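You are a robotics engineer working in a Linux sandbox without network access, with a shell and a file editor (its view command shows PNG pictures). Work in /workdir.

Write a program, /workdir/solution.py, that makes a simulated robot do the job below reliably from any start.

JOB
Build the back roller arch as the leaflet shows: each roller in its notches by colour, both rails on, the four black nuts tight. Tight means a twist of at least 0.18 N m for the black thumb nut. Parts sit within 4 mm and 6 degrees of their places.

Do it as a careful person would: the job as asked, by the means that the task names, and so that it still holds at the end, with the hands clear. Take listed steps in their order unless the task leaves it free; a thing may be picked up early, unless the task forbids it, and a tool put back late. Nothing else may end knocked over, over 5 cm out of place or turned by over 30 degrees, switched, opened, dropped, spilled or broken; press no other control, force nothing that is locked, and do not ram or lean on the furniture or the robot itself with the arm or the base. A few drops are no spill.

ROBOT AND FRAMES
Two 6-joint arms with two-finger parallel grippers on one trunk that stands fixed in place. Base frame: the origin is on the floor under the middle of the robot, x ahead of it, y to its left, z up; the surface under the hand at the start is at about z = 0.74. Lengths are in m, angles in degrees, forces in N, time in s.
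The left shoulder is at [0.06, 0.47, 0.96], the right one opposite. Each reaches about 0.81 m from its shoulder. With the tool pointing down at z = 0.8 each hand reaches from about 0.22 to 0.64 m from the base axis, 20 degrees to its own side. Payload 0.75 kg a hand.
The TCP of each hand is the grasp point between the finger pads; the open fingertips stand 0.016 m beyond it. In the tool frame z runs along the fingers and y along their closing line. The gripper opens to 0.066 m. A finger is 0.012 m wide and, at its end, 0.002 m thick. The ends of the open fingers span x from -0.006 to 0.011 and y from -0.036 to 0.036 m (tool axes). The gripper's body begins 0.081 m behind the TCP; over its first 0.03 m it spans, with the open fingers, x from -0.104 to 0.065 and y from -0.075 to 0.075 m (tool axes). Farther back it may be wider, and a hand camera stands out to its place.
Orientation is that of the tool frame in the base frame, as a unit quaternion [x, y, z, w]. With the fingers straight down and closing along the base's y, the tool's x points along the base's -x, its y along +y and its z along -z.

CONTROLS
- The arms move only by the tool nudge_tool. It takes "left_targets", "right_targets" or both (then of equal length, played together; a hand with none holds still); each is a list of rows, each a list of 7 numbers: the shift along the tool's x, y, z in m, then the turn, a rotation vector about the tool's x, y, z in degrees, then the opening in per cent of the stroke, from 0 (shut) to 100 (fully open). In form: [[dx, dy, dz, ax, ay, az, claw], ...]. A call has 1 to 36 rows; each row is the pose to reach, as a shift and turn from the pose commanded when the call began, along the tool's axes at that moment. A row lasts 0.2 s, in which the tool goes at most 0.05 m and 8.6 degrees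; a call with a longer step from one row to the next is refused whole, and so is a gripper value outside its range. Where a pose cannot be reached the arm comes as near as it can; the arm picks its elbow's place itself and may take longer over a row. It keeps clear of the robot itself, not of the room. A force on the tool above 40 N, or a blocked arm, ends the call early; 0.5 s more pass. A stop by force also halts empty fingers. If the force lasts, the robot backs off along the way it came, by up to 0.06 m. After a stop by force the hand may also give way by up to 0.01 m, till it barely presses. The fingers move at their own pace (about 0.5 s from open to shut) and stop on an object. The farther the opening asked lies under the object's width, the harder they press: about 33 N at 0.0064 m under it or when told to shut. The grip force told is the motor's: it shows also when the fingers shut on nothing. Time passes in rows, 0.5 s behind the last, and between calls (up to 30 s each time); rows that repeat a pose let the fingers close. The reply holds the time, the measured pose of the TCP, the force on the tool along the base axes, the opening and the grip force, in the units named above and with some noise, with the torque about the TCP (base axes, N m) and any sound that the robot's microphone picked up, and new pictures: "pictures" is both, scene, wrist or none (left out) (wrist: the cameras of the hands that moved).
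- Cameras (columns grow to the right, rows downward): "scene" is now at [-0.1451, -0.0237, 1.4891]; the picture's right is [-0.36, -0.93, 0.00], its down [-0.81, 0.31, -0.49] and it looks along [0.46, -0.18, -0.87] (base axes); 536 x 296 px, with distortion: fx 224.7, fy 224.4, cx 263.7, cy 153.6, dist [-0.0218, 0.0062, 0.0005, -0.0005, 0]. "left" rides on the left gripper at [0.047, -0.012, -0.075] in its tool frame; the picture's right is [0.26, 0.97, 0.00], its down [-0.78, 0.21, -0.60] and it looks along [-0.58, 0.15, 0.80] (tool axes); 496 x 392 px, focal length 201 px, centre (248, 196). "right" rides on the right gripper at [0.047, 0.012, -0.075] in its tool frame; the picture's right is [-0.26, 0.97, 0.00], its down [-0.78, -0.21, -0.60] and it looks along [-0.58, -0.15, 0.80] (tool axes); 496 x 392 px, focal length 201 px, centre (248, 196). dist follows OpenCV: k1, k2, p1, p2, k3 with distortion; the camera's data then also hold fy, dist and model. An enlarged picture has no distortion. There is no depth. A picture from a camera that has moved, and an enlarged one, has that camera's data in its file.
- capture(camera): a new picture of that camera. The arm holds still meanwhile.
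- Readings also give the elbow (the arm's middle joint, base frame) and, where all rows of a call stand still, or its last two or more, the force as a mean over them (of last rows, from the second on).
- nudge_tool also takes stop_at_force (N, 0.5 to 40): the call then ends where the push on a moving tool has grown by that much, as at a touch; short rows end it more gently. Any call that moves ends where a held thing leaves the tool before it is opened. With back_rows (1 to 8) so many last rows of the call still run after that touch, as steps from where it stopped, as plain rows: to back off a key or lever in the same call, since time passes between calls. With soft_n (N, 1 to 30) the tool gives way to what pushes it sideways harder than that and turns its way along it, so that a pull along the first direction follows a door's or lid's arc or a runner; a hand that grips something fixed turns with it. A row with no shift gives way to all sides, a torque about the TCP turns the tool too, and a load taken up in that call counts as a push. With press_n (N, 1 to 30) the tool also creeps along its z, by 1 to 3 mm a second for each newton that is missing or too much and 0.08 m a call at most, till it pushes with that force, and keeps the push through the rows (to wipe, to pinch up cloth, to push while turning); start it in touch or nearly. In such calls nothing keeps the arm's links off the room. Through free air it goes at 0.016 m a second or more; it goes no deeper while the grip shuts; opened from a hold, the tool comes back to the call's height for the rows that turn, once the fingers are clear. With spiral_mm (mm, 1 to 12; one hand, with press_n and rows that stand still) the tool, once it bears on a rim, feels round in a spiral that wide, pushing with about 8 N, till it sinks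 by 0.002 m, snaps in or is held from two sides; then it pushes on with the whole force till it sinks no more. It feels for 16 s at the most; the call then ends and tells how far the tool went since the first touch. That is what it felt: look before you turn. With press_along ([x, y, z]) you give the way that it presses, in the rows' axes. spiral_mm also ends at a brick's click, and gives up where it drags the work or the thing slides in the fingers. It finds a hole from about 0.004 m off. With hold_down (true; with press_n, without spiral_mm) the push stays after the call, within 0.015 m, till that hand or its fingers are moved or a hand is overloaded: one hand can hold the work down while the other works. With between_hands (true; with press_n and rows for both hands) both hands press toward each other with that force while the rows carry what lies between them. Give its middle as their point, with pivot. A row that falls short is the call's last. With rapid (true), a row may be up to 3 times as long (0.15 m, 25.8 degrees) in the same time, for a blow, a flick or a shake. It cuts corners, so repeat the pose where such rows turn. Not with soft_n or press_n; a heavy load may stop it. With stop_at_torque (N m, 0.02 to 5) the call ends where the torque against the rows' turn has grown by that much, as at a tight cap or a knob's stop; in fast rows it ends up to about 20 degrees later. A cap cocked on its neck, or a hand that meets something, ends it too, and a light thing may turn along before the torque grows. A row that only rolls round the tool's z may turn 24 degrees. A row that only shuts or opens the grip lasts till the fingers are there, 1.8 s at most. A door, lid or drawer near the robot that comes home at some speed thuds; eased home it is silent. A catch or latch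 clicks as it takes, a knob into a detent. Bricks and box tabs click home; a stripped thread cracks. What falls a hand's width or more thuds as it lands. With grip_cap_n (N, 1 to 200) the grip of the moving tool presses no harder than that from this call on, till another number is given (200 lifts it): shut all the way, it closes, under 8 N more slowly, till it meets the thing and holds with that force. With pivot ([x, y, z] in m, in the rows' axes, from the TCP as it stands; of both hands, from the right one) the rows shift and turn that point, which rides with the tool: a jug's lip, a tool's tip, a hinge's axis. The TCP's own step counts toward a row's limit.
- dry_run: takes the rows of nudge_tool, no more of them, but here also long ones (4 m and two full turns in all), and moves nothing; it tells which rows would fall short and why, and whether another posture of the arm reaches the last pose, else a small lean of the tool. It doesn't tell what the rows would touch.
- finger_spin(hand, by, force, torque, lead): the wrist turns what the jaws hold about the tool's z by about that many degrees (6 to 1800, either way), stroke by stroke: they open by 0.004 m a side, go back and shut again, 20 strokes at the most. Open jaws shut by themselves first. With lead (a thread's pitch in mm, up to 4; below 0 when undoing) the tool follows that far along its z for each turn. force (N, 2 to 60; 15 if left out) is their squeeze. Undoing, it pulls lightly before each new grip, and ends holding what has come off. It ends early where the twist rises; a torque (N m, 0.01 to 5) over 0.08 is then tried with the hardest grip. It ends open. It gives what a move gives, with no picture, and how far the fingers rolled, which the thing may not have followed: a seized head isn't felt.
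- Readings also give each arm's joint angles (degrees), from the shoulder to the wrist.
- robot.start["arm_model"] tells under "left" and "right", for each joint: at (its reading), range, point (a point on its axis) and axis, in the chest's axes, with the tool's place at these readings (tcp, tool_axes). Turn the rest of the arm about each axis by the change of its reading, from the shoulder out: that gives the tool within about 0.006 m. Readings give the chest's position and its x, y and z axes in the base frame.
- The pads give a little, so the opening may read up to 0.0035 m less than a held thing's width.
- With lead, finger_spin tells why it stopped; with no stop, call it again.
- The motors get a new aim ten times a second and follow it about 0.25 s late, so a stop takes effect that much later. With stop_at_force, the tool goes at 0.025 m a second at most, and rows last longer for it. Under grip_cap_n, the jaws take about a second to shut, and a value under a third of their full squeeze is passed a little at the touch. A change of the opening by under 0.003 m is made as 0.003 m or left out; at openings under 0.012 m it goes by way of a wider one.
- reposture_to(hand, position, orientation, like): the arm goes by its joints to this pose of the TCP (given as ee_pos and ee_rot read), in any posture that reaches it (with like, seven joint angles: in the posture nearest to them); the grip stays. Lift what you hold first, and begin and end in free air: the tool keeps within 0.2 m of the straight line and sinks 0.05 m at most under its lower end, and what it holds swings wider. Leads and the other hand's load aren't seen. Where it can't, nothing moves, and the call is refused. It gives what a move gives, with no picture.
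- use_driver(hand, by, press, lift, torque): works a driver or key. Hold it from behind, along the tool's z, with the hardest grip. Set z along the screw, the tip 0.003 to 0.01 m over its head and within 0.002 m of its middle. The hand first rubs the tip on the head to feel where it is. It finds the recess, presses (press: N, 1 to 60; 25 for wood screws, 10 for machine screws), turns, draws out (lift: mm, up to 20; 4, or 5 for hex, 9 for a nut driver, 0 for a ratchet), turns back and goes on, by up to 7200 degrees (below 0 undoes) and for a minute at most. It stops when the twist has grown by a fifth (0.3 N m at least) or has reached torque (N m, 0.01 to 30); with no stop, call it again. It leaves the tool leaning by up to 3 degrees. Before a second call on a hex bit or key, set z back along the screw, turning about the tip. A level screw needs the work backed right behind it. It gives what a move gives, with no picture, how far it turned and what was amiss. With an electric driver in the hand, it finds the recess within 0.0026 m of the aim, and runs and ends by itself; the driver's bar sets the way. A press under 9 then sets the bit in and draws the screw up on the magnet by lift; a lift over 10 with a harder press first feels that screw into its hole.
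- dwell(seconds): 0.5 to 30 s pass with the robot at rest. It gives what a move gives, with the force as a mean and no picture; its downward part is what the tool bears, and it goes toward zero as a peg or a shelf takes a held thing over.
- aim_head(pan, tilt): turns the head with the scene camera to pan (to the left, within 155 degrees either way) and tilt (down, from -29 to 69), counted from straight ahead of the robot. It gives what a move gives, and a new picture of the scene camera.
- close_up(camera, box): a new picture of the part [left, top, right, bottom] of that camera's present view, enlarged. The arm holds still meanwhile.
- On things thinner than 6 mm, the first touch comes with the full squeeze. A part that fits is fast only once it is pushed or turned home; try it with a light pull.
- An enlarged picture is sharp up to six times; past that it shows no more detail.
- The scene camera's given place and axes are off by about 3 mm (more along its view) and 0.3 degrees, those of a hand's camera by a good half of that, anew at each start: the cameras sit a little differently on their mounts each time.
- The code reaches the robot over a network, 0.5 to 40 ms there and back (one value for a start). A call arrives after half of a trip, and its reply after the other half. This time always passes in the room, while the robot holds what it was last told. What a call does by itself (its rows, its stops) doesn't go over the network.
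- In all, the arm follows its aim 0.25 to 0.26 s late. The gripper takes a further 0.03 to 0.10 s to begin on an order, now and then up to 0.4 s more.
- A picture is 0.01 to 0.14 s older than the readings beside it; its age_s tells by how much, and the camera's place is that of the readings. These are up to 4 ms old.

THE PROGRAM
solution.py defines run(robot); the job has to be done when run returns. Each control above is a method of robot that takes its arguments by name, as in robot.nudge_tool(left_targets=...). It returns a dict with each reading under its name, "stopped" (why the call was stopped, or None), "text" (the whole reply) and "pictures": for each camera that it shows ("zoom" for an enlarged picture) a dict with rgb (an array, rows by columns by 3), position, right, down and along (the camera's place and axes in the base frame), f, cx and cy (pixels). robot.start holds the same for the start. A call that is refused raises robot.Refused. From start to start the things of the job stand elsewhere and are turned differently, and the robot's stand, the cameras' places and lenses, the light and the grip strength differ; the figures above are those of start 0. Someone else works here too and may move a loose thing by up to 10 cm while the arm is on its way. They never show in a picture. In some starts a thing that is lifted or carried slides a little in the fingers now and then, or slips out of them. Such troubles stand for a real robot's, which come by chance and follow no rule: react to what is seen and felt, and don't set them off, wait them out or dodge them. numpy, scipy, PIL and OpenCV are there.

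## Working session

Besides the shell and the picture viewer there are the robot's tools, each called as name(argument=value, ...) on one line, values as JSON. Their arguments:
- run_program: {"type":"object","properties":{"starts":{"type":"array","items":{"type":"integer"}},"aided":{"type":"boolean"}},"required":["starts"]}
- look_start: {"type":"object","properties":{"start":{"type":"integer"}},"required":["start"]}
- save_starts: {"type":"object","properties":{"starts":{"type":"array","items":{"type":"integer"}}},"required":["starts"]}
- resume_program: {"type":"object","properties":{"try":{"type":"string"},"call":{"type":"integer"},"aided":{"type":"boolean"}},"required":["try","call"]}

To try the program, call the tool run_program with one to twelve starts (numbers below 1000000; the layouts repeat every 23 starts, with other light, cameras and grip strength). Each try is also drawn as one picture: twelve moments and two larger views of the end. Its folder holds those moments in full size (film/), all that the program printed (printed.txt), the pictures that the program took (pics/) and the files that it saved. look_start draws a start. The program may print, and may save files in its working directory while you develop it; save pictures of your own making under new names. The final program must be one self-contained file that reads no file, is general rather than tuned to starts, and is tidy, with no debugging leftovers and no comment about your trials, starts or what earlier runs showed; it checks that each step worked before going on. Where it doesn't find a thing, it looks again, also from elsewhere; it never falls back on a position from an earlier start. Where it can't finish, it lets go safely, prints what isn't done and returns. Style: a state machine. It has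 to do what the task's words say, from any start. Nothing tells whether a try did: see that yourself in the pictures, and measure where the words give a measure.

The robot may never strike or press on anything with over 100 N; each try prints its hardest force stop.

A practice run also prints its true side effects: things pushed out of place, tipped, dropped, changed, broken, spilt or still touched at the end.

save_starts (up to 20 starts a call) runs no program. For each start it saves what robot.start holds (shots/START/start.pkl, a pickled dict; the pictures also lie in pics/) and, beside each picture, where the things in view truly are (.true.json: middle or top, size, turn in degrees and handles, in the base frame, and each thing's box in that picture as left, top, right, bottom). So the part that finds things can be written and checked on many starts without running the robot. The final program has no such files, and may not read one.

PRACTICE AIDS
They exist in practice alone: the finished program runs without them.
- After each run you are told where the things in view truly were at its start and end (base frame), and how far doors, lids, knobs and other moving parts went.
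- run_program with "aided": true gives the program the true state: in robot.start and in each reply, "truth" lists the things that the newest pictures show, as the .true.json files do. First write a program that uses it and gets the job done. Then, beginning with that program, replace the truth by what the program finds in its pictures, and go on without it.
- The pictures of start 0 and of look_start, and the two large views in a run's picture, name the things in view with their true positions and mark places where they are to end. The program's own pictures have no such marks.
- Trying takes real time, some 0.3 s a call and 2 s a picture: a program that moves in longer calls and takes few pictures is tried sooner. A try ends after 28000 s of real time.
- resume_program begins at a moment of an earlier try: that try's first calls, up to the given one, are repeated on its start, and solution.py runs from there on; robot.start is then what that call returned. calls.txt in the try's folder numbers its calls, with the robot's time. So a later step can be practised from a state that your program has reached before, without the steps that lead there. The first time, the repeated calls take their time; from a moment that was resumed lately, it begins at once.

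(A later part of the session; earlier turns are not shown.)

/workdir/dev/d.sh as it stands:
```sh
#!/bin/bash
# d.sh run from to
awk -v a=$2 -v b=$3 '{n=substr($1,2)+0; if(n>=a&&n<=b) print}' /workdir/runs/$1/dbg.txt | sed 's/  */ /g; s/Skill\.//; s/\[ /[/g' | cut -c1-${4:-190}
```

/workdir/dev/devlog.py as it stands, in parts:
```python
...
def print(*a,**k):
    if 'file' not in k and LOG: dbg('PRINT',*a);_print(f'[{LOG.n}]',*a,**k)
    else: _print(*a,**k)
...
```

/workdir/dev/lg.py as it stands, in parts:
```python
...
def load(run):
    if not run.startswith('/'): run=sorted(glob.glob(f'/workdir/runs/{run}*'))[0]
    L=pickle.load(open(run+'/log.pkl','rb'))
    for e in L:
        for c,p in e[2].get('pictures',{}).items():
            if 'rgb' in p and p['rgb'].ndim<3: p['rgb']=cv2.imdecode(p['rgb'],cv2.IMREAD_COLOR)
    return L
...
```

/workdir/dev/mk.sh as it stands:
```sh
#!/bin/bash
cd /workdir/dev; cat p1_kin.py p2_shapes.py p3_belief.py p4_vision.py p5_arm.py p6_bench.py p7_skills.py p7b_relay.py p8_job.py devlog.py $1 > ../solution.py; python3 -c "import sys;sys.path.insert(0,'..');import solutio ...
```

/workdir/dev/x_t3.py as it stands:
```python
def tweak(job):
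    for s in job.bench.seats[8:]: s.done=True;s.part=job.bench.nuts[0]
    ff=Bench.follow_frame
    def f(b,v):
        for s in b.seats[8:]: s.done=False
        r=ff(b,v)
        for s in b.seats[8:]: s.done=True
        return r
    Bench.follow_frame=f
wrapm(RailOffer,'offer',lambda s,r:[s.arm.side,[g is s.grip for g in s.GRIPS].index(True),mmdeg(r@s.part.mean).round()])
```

```bash
cd /workdir/dev; ./d.sh 033_start73 0 60 170 | grep -v " finds " | head -20; python3 res.py 031_start76 415 x_t3.py
```

```text
[5 t866] sight rail [0.81 0.81]
[7 t869] sight rail [0.78 0.75]
[14 t880] pick rail left 8.30 [390.75 -59.74 757.14]
[16 t883] follow_held [nan 0.61] in hand [-159.96 5.19 -5.31] d [0. 5.9 -0.3 -0.4 0.2 1.4] miss [0.]
[16 t883] RailOffer.offer left 1 [410. 0. 860. 36. -21. -57.]
[18 t890] follow_held [0.64 0.77] in hand [-159.88 5.19 -4.9 ] d [-0.1 -0.2 0. -0.1 -0. -0.2] miss [0.]
[18 t890] plan near rail right cost 10.68 grip 4 lean 47 26 
[21 t900] sight rail [0.8 0.82]
[23 t903] sight rail [0.81 0.76]
[27 t910] pick rail right 15.10 [406.42 -0.5 860.53]
[32 t922] follow_held [0.86 0.86] in hand [0.29 -0.09 0.88] d [0.2 0.8 -3.6 0.5 -1.2 -0.2] miss [-97.1 -67. 98.7 -118.9 50.8 96.4]
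[34 t925] follow_held [0.82 0.85] in hand [0.35 -0.09 0.78] d [0.1 -0.2 -0.2 0. -0.1 0.1] miss [-15.5 -94.5 105.6 -34.4 15.4 98.3]
[38 t932] follow_held [0.77 0.73] in hand [0.05 -0.05 0.36] d [-0.2 -0.5 4.2 0.1 1.4 0.2] miss [-13. -100.9 112.5 -34.2 14.6 99.1]
[43 t944] follow_held [0.81 0.77] in hand [-0.15 0.03 0.63] d [-0.3 -1.2 0.5 -0.4 0.2 0.4] miss [0.2 -1.6 31.6 0.2 1.2 35.8]
[47 t947] follow_held [0.81 0.83] in hand [-0.19 0.02 0.78] d [-0. 0.1 0. 0.1 0. -0. ] miss [-0.3 -0. 22.8 -0.4 0.6 29.3]
[50 t949] follow_held [0.82 0.81] in hand [-0.21 -0. 0.86] d [-0. 0.2 0. -0.1 0. -0.1] miss [-0.8 -0.3 12.7 -1.1 1.1 26.3]
[53 t951] follow_held [0.8 0.81] in hand [-0.23 -0.01 0.93] d [-0. -0.1 -0.1 0. -0. 0. ] miss [0.1 -0.2 9.7 -0.2 1.1 24.6]
[56 t954] follow_held [0.81 0.84] in hand [-0.23 -0.03 0.97] d [-0. 0.1 -0. 0. -0. -0. ] miss [0.5 1.1 8.9 0.2 0.6 24.2]
[59 t957] follow_held [0.79 0.79] in hand [-0.25 -0.03 1.06] d [-0.1 -0.1 -0.2 -0. -0.1 0. ] miss [0.5 -0.7 5.7 0.5 0.1 11.1]
job states [8, 24, 38, 52, 79, 109, 129, 153, 174, 200, 218, 243, 266, 294, 311, 385, 415, 420, 424, 428, 432, 436, 440, 444] -> resume at call 415
```

resume_program(try="031_start76", call=415)

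```text
start 76: the program ran to its end; ended at 953 s after 77 calls; force stops 0; side effects: none; picture: runs/034_start76/film.png
truly, at the start (base frame, m): roller frame middle [0.58, -0.074, 0.771], turned -97.0 degrees; beige roller middle [0.391, -0.037, 0.768], turned -91.0 degrees; teal roller middle [0.388, -0.205, 0.768], turned -91.0 degrees; black roller middle [0.394, 0.075, 0.768], turned -91.0 degrees; black roller middle [0.389, -0.149, 0.768], turned -91.0 degrees; teal roller middle [0.393, 0.019, 0.768], turned -91.0 degrees; beige roller middle [0.39, -0.093, 0.768], turned -91.0 degrees; curved keeper rail middle [0.523, 0.147, 0.765], turned 1.0 degrees; curved keeper rail middle [0.494, -0.301, 0.765], turned 2.0 degrees; black thumb nut middle [0.443, 0.206, 0.747], turned -162.0 degrees; black thumb nut middle [0.662, 0.205, 0.747], turned -149.0 degrees; black thumb nut middle [0.473, -0.362, 0.747], turned 100.0 degrees; black thumb nut middle [0.743, -0.296, 0.747], turned -178.0 degrees; ribbed roller rest middle [0.391, -0.065, 0.745], turned -91.0 degrees; blue plug middle [0.335, -0.468, 0.747], turned -90.0 degrees; yellow plug middle [0.37, -0.468, 0.747], turned -90.0 degrees
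truly, at the end (base frame, m): roller frame middle [0.511, -0.065, 0.771], turned -84.0 degrees; beige roller middle [0.499, 0.054, 0.767], turned -83.0 degrees; teal roller middle [0.521, -0.136, 0.784], turned -84.0 degrees; black roller middle [0.509, -0.041, 0.793], turned -83.0 degrees; black roller middle [0.514, -0.089, 0.793], turned -84.0 degrees; teal roller middle [0.501, 0.007, 0.785], turned 97.0 degrees; beige roller middle [0.526, -0.184, 0.767], turned -84.0 degrees; curved keeper rail middle [0.455, -0.071, 0.785], turned -84.0 degrees; curved keeper rail middle [0.567, -0.058, 0.785], turned 96.0 degrees; black thumb nut middle [0.443, 0.206, 0.747], turned -162.0 degrees; black thumb nut middle [0.473, -0.362, 0.747], turned 100.0 degrees; black thumb nut middle [0.743, -0.296, 0.747], turned -178.0 degrees; blue plug middle [0.335, -0.468, 0.747], turned -90.0 degrees; yellow plug middle [0.37, -0.468, 0.747], turned -90.0 degrees; green plug middle [0.405, -0.468, 0.747], turned -90.0 degrees; orange plug middle [0.44, -0.468, 0.747], turned -90.0 degrees
[77] The arch is built.
[77] t 951.9 cpu 18
```

```bash
cd /workdir/dev; grep -c stopped /workdir/runs/033_start73/dbg.txt; python3 - <<'E'
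import lg,numpy as np
L=lg.load('033_start73')
for i in range(26,44):
    e=L[i]
    if e[0] in('nudge_tool','reposture_to'):
        t=[l for l in e[2]['text'].split('\n') if not l.startswith(('left_','right_','chest','head','t:'))]
        s='right' if 'right_targets' in e[1] or e[1].get('hand')=='right' else 'left'
        print(i,e[0],s,len(e[1].get(s+'_targets',[])),e[2][s+'_joint angles'],e[2][s+'_ee_pos'],' | '.join(t)[:330])
E
```

```text
0
27 nudge_tool right 4 [30.1, 25.6, 0.0, 106.5, 74.7, 29.1, -160.5] [0.461, -0.1287, 0.8674] right joints allow a turn about the tool's z of: [330.0, -10.0] | stops so far: 2, the hardest at 40 N
28 nudge_tool left 4 [30.4, 38.3, 0.0, 82.7, 45.9, 91.5, -44.5] [0.3441, 0.137, 0.8877] left joints allow a turn about the tool's z of: [130.0, -220.0] | stops so far: 2, the hardest at 40 N
29 nudge_tool left 3 [30.4, 38.3, 0.0, 82.8, 45.9, 91.5, -44.5] [0.344, 0.137, 0.8877] left joints allow a turn about the tool's z of: [130.0, -220.0] | stops so far: 2, the hardest at 40 N
30 nudge_tool left 14 [28.1, 36.8, 0.0, 77.1, 45.1, 98.1, -41.2] [0.3637, 0.1488, 0.9269] left joints allow a turn about the tool's z of: [130.0, -210.0] | stops so far: 2, the hardest at 40 N
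31 nudge_tool left 28 [7.5, -32.8, 0.0, 119.0, 4.1, 95.2, -5.5] [0.2389, 0.4321, 1.0652] left joints allow a turn about the tool's z of: [170.0, -180.0] | stops so far: 2, the hardest at 40 N
33 nudge_tool right 29 [19.6, 17.2, 0.0, 120.6, 78.5, 35.4, -171.7] [0.4362, -0.2161, 0.8705] right hand out of reach, approached as far as the arm can: row 7 (row 7: joint 6 at its end (1 is at the shoulder); short by 0.005 m and 3.0 degrees) | right joints allow a turn about the tool's z of: [350.0, 0.0] | stops so far: 2, the hardest at 40 N
35 nudge_tool left 33 [36.4, 25.1, 0.0, 98.4, 39.5, 41.8, -73.2] [0.4111, 0.1055, 0.8729] left joints allow a turn about the tool's z of: [100.0, -250.0] | stops so far: 2, the hardest at 40 N
39 reposture_to right 0 [19.5, 17.0, 0.0, 120.7, 78.3, 35.5, -171.6] [0.4353, -0.2163, 0.8714] stops so far: 2, the hardest at 40 N
40 nudge_tool right 36 [19.5, 27.6, 0.0, 104.2, 32.9, 47.6, -102.0] [0.4419, -0.2498, 0.8161] right joints allow a turn about the tool's z of: [270.0, -70.0] | stops so far: 2, the hardest at 40 N
41 nudge_tool right 8 [19.3, 29.7, 0.0, 101.5, 30.2, 50.8, -96.4] [0.4425, -0.2535, 0.8097] right joints allow a turn about the tool's z of: [270.0, -70.0] | stops so far: 2, the hardest at 40 N
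```

```bash
cd /workdir/dev; cat > q20.py <<'E'
import pickle,glob,sys,re
for r in sorted(sum((glob.glob(f'/workdir/runs/{a}*') for a in sys.argv[1:]),[])):
    L=pickle.load(open(r+'/log.pkl','rb'))
    for i,e in enumerate(L):
        t=e[2].get('text','')
        for l in t.split('\n'):
            if 'out of reach' in l or 'clear of' in l or 'itself' in l:
                n=len(e[1].get('left_targets',e[1].get('right_targets',[])))
                print(r[-11:],i,n,l.replace('out of reach, approached as far as the arm can','')[:170])
E
python3 q20.py 024 026 031
```

```text
(no output)
```

```bash
cd /workdir/dev; ls -la; wc -l p*.py devlog.py; cat mk.sh
```

```text
total 98156
drwxr-xr-x 3 agent agent     4096 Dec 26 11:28 .
drwxr-xr-x 8 agent agent     4096 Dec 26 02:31 ..
-rw-r--r-- 1 agent agent     1683 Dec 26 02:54 an3.py
-rw-r--r-- 1 agent agent     1075 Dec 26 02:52 an4.py
-rw-r--r-- 1 agent agent      342 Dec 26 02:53 an5.py
-rw-r--r-- 1 agent agent      920 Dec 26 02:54 an6.py
-rw-r--r-- 1 agent agent      965 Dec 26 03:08 an7.py
-rw-r--r-- 1 agent agent      724 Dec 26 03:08 an8.py
-rw-r--r-- 1 agent agent      698 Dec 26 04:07 an9.py
-rw-r--r-- 1 agent agent     3152 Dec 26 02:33 base0.py
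-rw-r--r-- 1 agent agent     1941 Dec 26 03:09 col.py
-rw-r--r-- 1 agent agent     1182 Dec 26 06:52 col2.py
-rw-r--r-- 1 agent agent  4417365 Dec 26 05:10 ctl.pkl
-rw-r--r-- 1 agent agent     2137 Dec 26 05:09 ctl.py
-rw-r--r-- 1 agent agent 10809188 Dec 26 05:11 ctl2.pkl
-rw-r--r-- 1 agent agent   489394 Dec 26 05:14 ctl3.pkl
-rwxr-xr-x 1 agent agent      181 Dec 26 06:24 d.sh
-rw-r--r-- 1 agent agent     6739 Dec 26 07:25 devlog.py
-rw-r--r-- 1 agent agent      772 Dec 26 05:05 drops.py
-rw-r--r-- 1 agent agent      995 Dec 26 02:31 e1.py
-rw-r--r-- 1 agent agent     6264 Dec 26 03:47 e10.py
-rw-r--r-- 1 agent agent     1830 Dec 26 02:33 e2.py
-rw-r--r-- 1 agent agent      933 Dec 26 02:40 e3.py
-rw-r--r-- 1 agent agent     1704 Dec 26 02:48 e4.py
-rw-r--r-- 1 agent agent     1720 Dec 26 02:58 e5.py
-rw-r--r-- 1 agent agent     1619 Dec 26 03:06 e6.py
-rw-r--r-- 1 agent agent     4175 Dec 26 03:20 e7.py
-rw-r--r-- 1 agent agent     4336 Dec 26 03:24 e8.py
-rw-r--r-- 1 agent agent     5435 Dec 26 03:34 e9.py
-rw-r--r-- 1 agent agent     2503 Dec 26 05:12 e_ctl.py
-rw-r--r-- 1 agent agent      722 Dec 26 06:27 e_peek.py
-rw-r--r-- 1 agent agent      112 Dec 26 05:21 e_rol.py
-rw-r--r-- 1 agent agent      349 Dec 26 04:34 ed.py
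-rw-r--r-- 1 agent agent     5623 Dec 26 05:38 edit1.py
-rw-r--r-- 1 agent agent     6058 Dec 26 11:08 edit10.py
-rw-r--r-- 1 agent agent      703 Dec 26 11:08 edit11.py
-rw-r--r-- 1 agent agent     9435 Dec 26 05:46 edit2.py
-rw-r--r-- 1 agent agent     2544 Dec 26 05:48 edit3.py
-rw-r--r-- 1 agent agent     9730 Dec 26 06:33 edit4.py
-rw-r--r-- 1 agent agent    18519 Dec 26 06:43 edit5.py
-rw-r--r-- 1 agent agent     3560 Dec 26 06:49 edit6.py
-rw-r--r-- 1 agent agent     1807 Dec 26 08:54 edit7.py
-rw-r--r-- 1 agent agent     3869 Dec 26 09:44 edit8.py
-rw-r--r-- 1 agent agent     5408 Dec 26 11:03 edit9.py
-rw-r--r-- 1 agent agent      546 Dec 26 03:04 fing.py
-rw-r--r-- 1 agent agent      909 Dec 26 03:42 fing2.py
-rw-r--r-- 1 agent agent 84014604 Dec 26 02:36 fit1.pkl
-rw-r--r-- 1 agent agent      745 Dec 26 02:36 fit1.py
-rw-r--r-- 1 agent agent     1895 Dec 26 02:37 fit2.py
-rw-r--r-- 1 agent agent     5395 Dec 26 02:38 fit3.py
-rw-r--r-- 1 agent agent     9377 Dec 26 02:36 geo0.py
-rw-r--r-- 1 agent agent     1078 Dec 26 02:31 kin_test.py
-rw-r--r-- 1 agent agent     2508 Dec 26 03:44 lg.py
-rwxr-xr-x 1 agent agent      235 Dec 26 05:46 mk.sh
-rw-r--r-- 1 agent agent     3787 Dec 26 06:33 mock.py
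-rw-r--r-- 1 agent agent     1708 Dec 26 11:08 mock2.py
-rw-r--r-- 1 agent agent     2880 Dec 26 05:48 offplan.py
drwxr-xr-x 8 agent agent     4096 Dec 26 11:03 old
-rw-r--r-- 1 agent agent     5988 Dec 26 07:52 p1_kin.py
-rw-r--r-- 1 agent agent    12358 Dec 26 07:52 p2_shapes.py
-rw-r--r-- 1 agent agent     3424 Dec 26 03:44 p3_belief.py
-rw-r--r-- 1 agent agent    14813 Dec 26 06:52 p4_vision.py
-rw-r--r-- 1 agent agent    10726 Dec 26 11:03 p5_arm.py
-rw-r--r-- 1 agent agent    16160 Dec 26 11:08 p6_bench.py
-rw-r--r-- 1 agent agent    29923 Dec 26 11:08 p7_skills.py
-rw-r--r-- 1 agent agent     6029 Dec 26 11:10 p7b_relay.py
-rw-r--r-- 1 agent agent     5038 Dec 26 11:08 p8_job.py
-rw-r--r-- 1 agent agent      544 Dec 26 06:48 prof.py
-rw-r--r-- 1 agent agent      441 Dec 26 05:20 q.py
-rw-r--r-- 1 agent agent      543 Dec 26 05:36 q1.py
-rw-r--r-- 1 agent agent      487 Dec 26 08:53 q10.py
-rw-r--r-- 1 agent agent     1117 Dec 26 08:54 q11.py
-rw-r--r-- 1 agent agent      833 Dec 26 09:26 q12.py
-rw-r--r-- 1 agent agent      910 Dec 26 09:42 q13.py
-rw-r--r-- 1 agent agent     1481 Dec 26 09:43 q14.py
-rw-r--r-- 1 agent agent      437 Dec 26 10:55 q15.py
-rw-r--r-- 1 agent agent      534 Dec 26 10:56 q16.py
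-rw-r--r-- 1 agent agent      764 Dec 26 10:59 q17.py
-rw-r--r-- 1 agent agent      846 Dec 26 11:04 q18.py
-rw-r--r-- 1 agent agent      337 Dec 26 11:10 q19.py
-rw-r--r-- 1 agent agent     1125 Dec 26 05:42 q2.py
-rw-r--r-- 1 agent agent      496 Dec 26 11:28 q20.py
-rw-r--r-- 1 agent agent      715 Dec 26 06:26 q3.py
-rw-r--r-- 1 agent agent      981 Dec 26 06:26 q4.py
-rw-r--r-- 1 agent agent      473 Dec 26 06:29 q5.py
-rw-r--r-- 1 agent agent      875 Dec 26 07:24 q6.py
-rw-r--r-- 1 agent agent      523 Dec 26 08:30 q7.py
-rw-r--r-- 1 agent agent      796 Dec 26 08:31 q8.py
-rw-r--r-- 1 agent agent      640 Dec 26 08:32 q9.py
-rw-r--r-- 1 agent agent     1226 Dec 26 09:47 res.py
-rw-r--r-- 1 agent agent     1297 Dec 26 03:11 t1.py
-rw-r--r-- 1 agent agent     2610 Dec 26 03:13 t2.py
-rw-r--r-- 1 agent agent     2523 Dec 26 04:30 t3.py
-rw-r--r-- 1 agent agent      385 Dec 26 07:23 t4.py
-rw-r--r-- 1 agent agent      896 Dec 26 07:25 t5.py
-rw-r--r-- 1 agent agent      357 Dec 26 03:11 vt.py
-rw-r--r-- 1 agent agent     1376 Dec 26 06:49 vt2.py
-rw-r--r-- 1 agent agent      626 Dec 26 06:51 vt3.py
-rw-r--r-- 1 agent agent     1271 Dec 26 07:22 vt4.py
-rw-r--r-- 1 agent agent      879 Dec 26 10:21 x_drop.py
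-rw-r--r-- 1 agent agent   199938 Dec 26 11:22 x_res.py
-rw-r--r-- 1 agent agent      765 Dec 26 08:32 x_t.py
-rw-r--r-- 1 agent agent     2394 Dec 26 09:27 x_t2.py
-rw-r--r-- 1 agent agent      395 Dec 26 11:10 x_t3.py
   194 p1_kin.py
   240 p2_shapes.py
    91 p3_belief.py
   269 p4_vision.py
   218 p5_arm.py
   321 p6_bench.py
   623 p7_skills.py
   114 p7b_relay.py
   131 p8_job.py
    10 prof.py
   113 devlog.py
  2324 total
#!/bin/bash
cd /workdir/dev; cat p1_kin.py p2_shapes.py p3_belief.py p4_vision.py p5_arm.py p6_bench.py p7_skills.py p7b_relay.py p8_job.py devlog.py $1 > ../solution.py; python3 -c "import sys;sys.path.insert(0,'..');import solution"
```

```bash
cd /workdir/dev; cat p5_arm.py
```

```text
# ---------------------------------------------------------------- arms

OPEN = 0.066
PINCH = pose((0.003, 0, 0.011), (0, 0.8 * DEG, 0))  # amid the pads near their tips, in line with the wrist
CLEAR_Z = TABLE_Z + 0.135
PLAY = 0.05
STIFFNESS = np.array([1.0, 1.0, 1.0, 0.4, 0.4, 0.3]) / DEG
IN_PLANE = np.array([False, True, True, False, True, False])  # the joints that move the tool in the arm's own plane


def friction(side, q):
    """How far each aim must lead its joint to bear the weight, and how much more to move it either way."""
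    lever = levers(side, q)
    load = np.array([0, lever[1] @ (0.55, 1.8, 0.35), lever[2] @ (0, 0.7, 0.7), 2.5 * lever[3, 2], lever[4, 2], 0])
    return -load * DEG, np.array([0.14, 0.19 + 0.54 * abs(load[1]), 0.38, 0.12, 0.15, 0.11]) * DEG


def eased(steps):
    """Shares of a way, with shorter steps at both ends."""
    count = int(np.ceil(steps)) + (2 if steps > 2 else 0) or 1
    sizes = np.minimum(np.minimum(np.arange(1, count + 1), np.arange(count, 0, -1)), 3)
    return np.cumsum(sizes) / sizes.sum()


def tool_pose(position, heading, pitch=0.0, roll=0.0):
    """Pinches a point from above with the camera toward the heading; pitch and roll swing the tips ahead and left."""
    return pose(position, rot((0, 0, heading)) @ rot((roll, 0, 0)) @ rot((0, -pitch, 0)) @ DOWN) @ inv(PINCH)


class Arm:
    """One arm. Its pose is the true one, as far as the cameras have shown how it differs from the readings."""

    def __init__(self, bench, side):
        self.bench, self.belief, self.side = bench, bench.belief, side
        start, belief = bench.robot.start, bench.belief
        self.base = Body(belief, spread(1.5, 0.1), pose(shoulder(side)))
        self.mean = np.zeros(15)  # six joint offsets, six shares of play, three flexes under weight
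        self.slot = belief.add(self, np.diag(np.r_[0.8, 0.8, 1, 3, 2, 3, [PLAY] * 6, [0.7] * 3] * DEG) ** 2)
        self.q = read_joints(side, start)
        self.read(start)
        mount = inv(forward(side, self.q)) @ camera_pose(start["pictures"][side])
        self.camera = Body(belief, spread(2, 0.25), mount, self)
        self.aim, self.aim_known = forward(side, self.q), False
        self.claw = OPEN
        self.drag = np.zeros(6)  # by how much the joints have been falling short in small moves

    # where it is

    def read(self, reply):
        q = read_joints(self.side, reply)
        kept = np.exp(-np.abs(q - self.q).sum() / (25 * DEG))
        self.mean[6:12] *= kept
        play = slice(self.slot.start + 6, self.slot.start + 12)
        self.belief.fade(play, kept, np.eye(6) * (PLAY * DEG) ** 2 * (1 - kept ** 2))
        self.q, self.gap, self.torque = q, reply[self.side + "_finger_gap"], np.array(reply[self.side + "_torque"])

    def error_slopes(self, q):
        return np.hstack([np.eye(6), np.eye(6), np.diag(levers(self.side, q)[:, 2])[:, [1, 2, 4]]])

    def misplacement(self):
        return self.base.pose @ pose(-shoulder(self.side))

    def pose_at(self, q):
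        return self.misplacement() @ forward(self.side, q + self.error_slopes(q) @ self.mean)

    @property
    def pose(self):
        return self.pose_at(self.q)

    def state(self):
        by_error = self.error_slopes(self.q)
        _, axes, places = chain(self.side, self.q + by_error @ self.mean)
        slopes = self.base.state()[1]
        slopes[:, self.slot] = np.vstack([np.cross(places, axes).T, axes.T]) @ by_error
        return self.pose, slopes

    def correct(self, step):
        self.mean += step

    def joints_for(self, tool):
        """The readings at which the tool truly has this pose."""
        true = inverse(self.side, inv(self.misplacement()) @ tool)
        q = true - self.error_slopes(true) @ self.mean
        return true - self.error_slopes(q) @ self.mean

    def strain(self, *tools):
        """How near the worst of these poses is to the end of the arm's reach: 0 if well within, inf if beyond."""
        joints = np.array([self.joints_for(tool) for tool in tools])
        room = np.minimum(joints - JOINT_LOW, JOINT_HIGH - joints).min(0) / DEG
        return np.square(np.maximum(0, 1 - room / (5, 5, 24, 12, 12, 12))).sum() if room.min() > 0 else np.inf

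    def bearing(self, point):
        """The heading from the shoulder to a point."""
        x, y, _ = point - shoulder(self.side)
        return np.arctan2(y, x)

    def heading(self, tool):
        """Where the hand's camera points round the upright, counted so that the wrist's limits are not passed."""
        bearing = self.bearing(tool[:3, 3])
        return bearing + wrap(yaw_of(tool @ pose(turn=DOWN)) - bearing)

    def reach(self, tool):
        q = np.clip(self.joints_for(tool), JOINT_LOW - JOINT_SLACK, JOINT_HIGH + JOINT_SLACK)
        if apart(self.pose_at(q), tool) > 0.02:
            raise Trouble("a pose is out of reach")
        return q

    # how it is driven

    def aim_for(self, q, way=0, press=0.0):
        """The aim that brings the joints to q, moving them the given ways, and presses down with the given force."""
        sag, band = friction(self.side, q)
        load = sum(part.shape.WEIGHT for part in self.bench.parts if part.parent is self)
        lead = levers(self.side, q)[:, 2] * (press - load) / STIFFNESS
        return forward(self.side, q + sag + band * way + lead)

    def fix_aim(self):
        """Commands the present pose outright, since rows count from a command that isn't told."""
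        aim = self.aim_for(self.q)
        try:
            self.bench.call("reposture_to", hand=self.side, position=aim[:3, 3].tolist(),
                            orientation=Rotation.from_matrix(aim[:3, :3]).as_quat().tolist(),
                            like=np.insert(self.q / DEG, 2, 0).tolist())
            self.aim, self.aim_known = aim, True
        except self.bench.robot.Refused as refusal:
            say('REFUSED', refusal)

    def send(self, aims, **options):
        """Plays these aims, putting in more rows where a step is too long."""
        if not self.aim_known:
            self.fix_aim()
        filled = [self.aim]
        for aim in aims:
            last = filled[-1]
            step = twist(inv(last) @ aim)
            count = int(max(np.linalg.norm(step[:3]) / 0.045, np.linalg.norm(step[3:]) / (8.3 * DEG))) + 1
            filled += [blend(last, aim, (k + 1) / count) for k in range(count)]
        for first in range(1, len(filled), 36):
            back, self.aim = inv(self.aim), filled[first:first + 36][-1]
            rows = [[*np.round(twist(back @ aim) / [1, 1, 1, DEG, DEG, DEG], 7).tolist(), 100 * self.claw / OPEN]
                    for aim in filled[first:first + 36]]
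            reply = self.bench.call("nudge_tool", pictures="none", **{self.side + "_targets": rows}, **options)
            self.aim_known &= "out of reach" not in reply["text"]
            if reply["stopped"]:
                self.aim, self.aim_known = forward(self.side, self.q), False
                raise Stopped(reply["stopped"])

    def follow(self, path, press=0.0, **options):
        """Takes the joints along a path, lets them come to rest and eases off."""
        ways = np.clip(np.diff([self.q] + list(path), axis=0) * len(path) / (0.04 * DEG), -1, 1)
        aims = [self.aim_for(q, way) for q, way in zip(path, ways)]
        self.send(aims + [self.aim_for(path[-1], way, press) for way in (ways[-1], ways[-1], 0)], **options)

    def straight(self, start, end, step):
        """Joint readings along a straight way of the tool."""
        way = twist(inv(start) @ end)
        length = max(np.linalg.norm(way[:3]), 0.25 * np.linalg.norm(way[3:]))
        return [self.reach(blend(start, end, share)) for share in eased(length / step)]

    def swing(self, start, end, step=0.035):
        """A straight way in the joints, in which the tool goes about one step a row."""
        turn = np.abs(end - start)
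        length = max(apart(forward(self.side, end), forward(self.side, start)), 0.55 * turn[:3].max(), 0.2 * turn.sum())
        return [start + (end - start) * share for share in eased(length / step)]

    def go(self, target, step=0.01, **how):
        self.follow(self.straight(self.pose, target, step), **how)

    def go_by(self, stops, step):
        legs = [leg for leg in zip([self.pose] + stops, stops) if np.abs(leg[0] - leg[1]).max() > 0.002]
        self.follow([q for leg in legs for q in self.straight(*leg, step)] or [self.q])

    def above(self, tool, z=CLEAR_Z):
        """The pose over this one at that height or more, drawn in if the arm is too short."""
        high = raised(tool, max(0, z - tool[2, 3]))
        inward = unit((shoulder(self.side) - high[:3, 3]) * (1, 1, 0))
        for drawn_in in np.arange(0, 0.08, 0.005):
            if self.strain(shifted(high, drawn_in * inward)) < 0.6:
                return shifted(high, drawn_in * inward)
        return high

    def travel(self, target, step=0.035):
        """Goes up, across and down to the target."""
        out, over = self.above(self.pose), self.above(target)
        path = self.straight(self.pose, out, 0.02) if apart(self.pose, out) > 0.002 else [self.q]
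        path += self.swing(path[-1], self.reach(over), step)
        self.follow(path + (self.straight(over, target, 0.02) if apart(over, target) > 0.002 else []))

    def settle(self, target, within, tries=4):
        """Corrects till the tool is within so many m of the target sideways (three times that in height)."""
        goal = self.reach(target)
        tool, axes, places = chain(self.side, goal)
        slopes = np.cross(axes, (tool @ PINCH)[:3, 3] - places) * (1, 1, 0.33)
        for _ in range(tries):
            miss = goal - self.q
            if np.linalg.norm(miss @ slopes) < within:
                break
            off = [np.linalg.norm(miss * group @ slopes) > 0.5 * within for group in (IN_PLANE, ~IN_PLANE)]
            ways = np.sign(miss) * np.where(IN_PLANE, *off)
            ends = np.where(ways, goal, self.q)
            self.send([self.aim_for(ends + max(k, 0) * ways * self.drag, k * ways) for k in (-1, -1, 1, 1, 1, 0)])
            self.drag = np.clip(self.drag + 0.3 * ways * (goal - self.q), -0.05 * DEG, 0.25 * DEG)
        else:
            self.aim_known = np.linalg.norm((goal - self.q) @ slopes) < 3 * MM

    def set_claw(self, opening, rows=2, **options):
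        self.claw = float(np.clip(opening, 0, OPEN))
        if not self.aim_known:
            self.fix_aim()
        self.send([self.aim] * rows, **options)

    def back_off(self):
        """Opens the fingers if they are shut, and draws them back."""
        if self.claw == 0:
            self.set_claw(self.gap + 0.012)
        self.go(backed(self.pose, 0.02))
```

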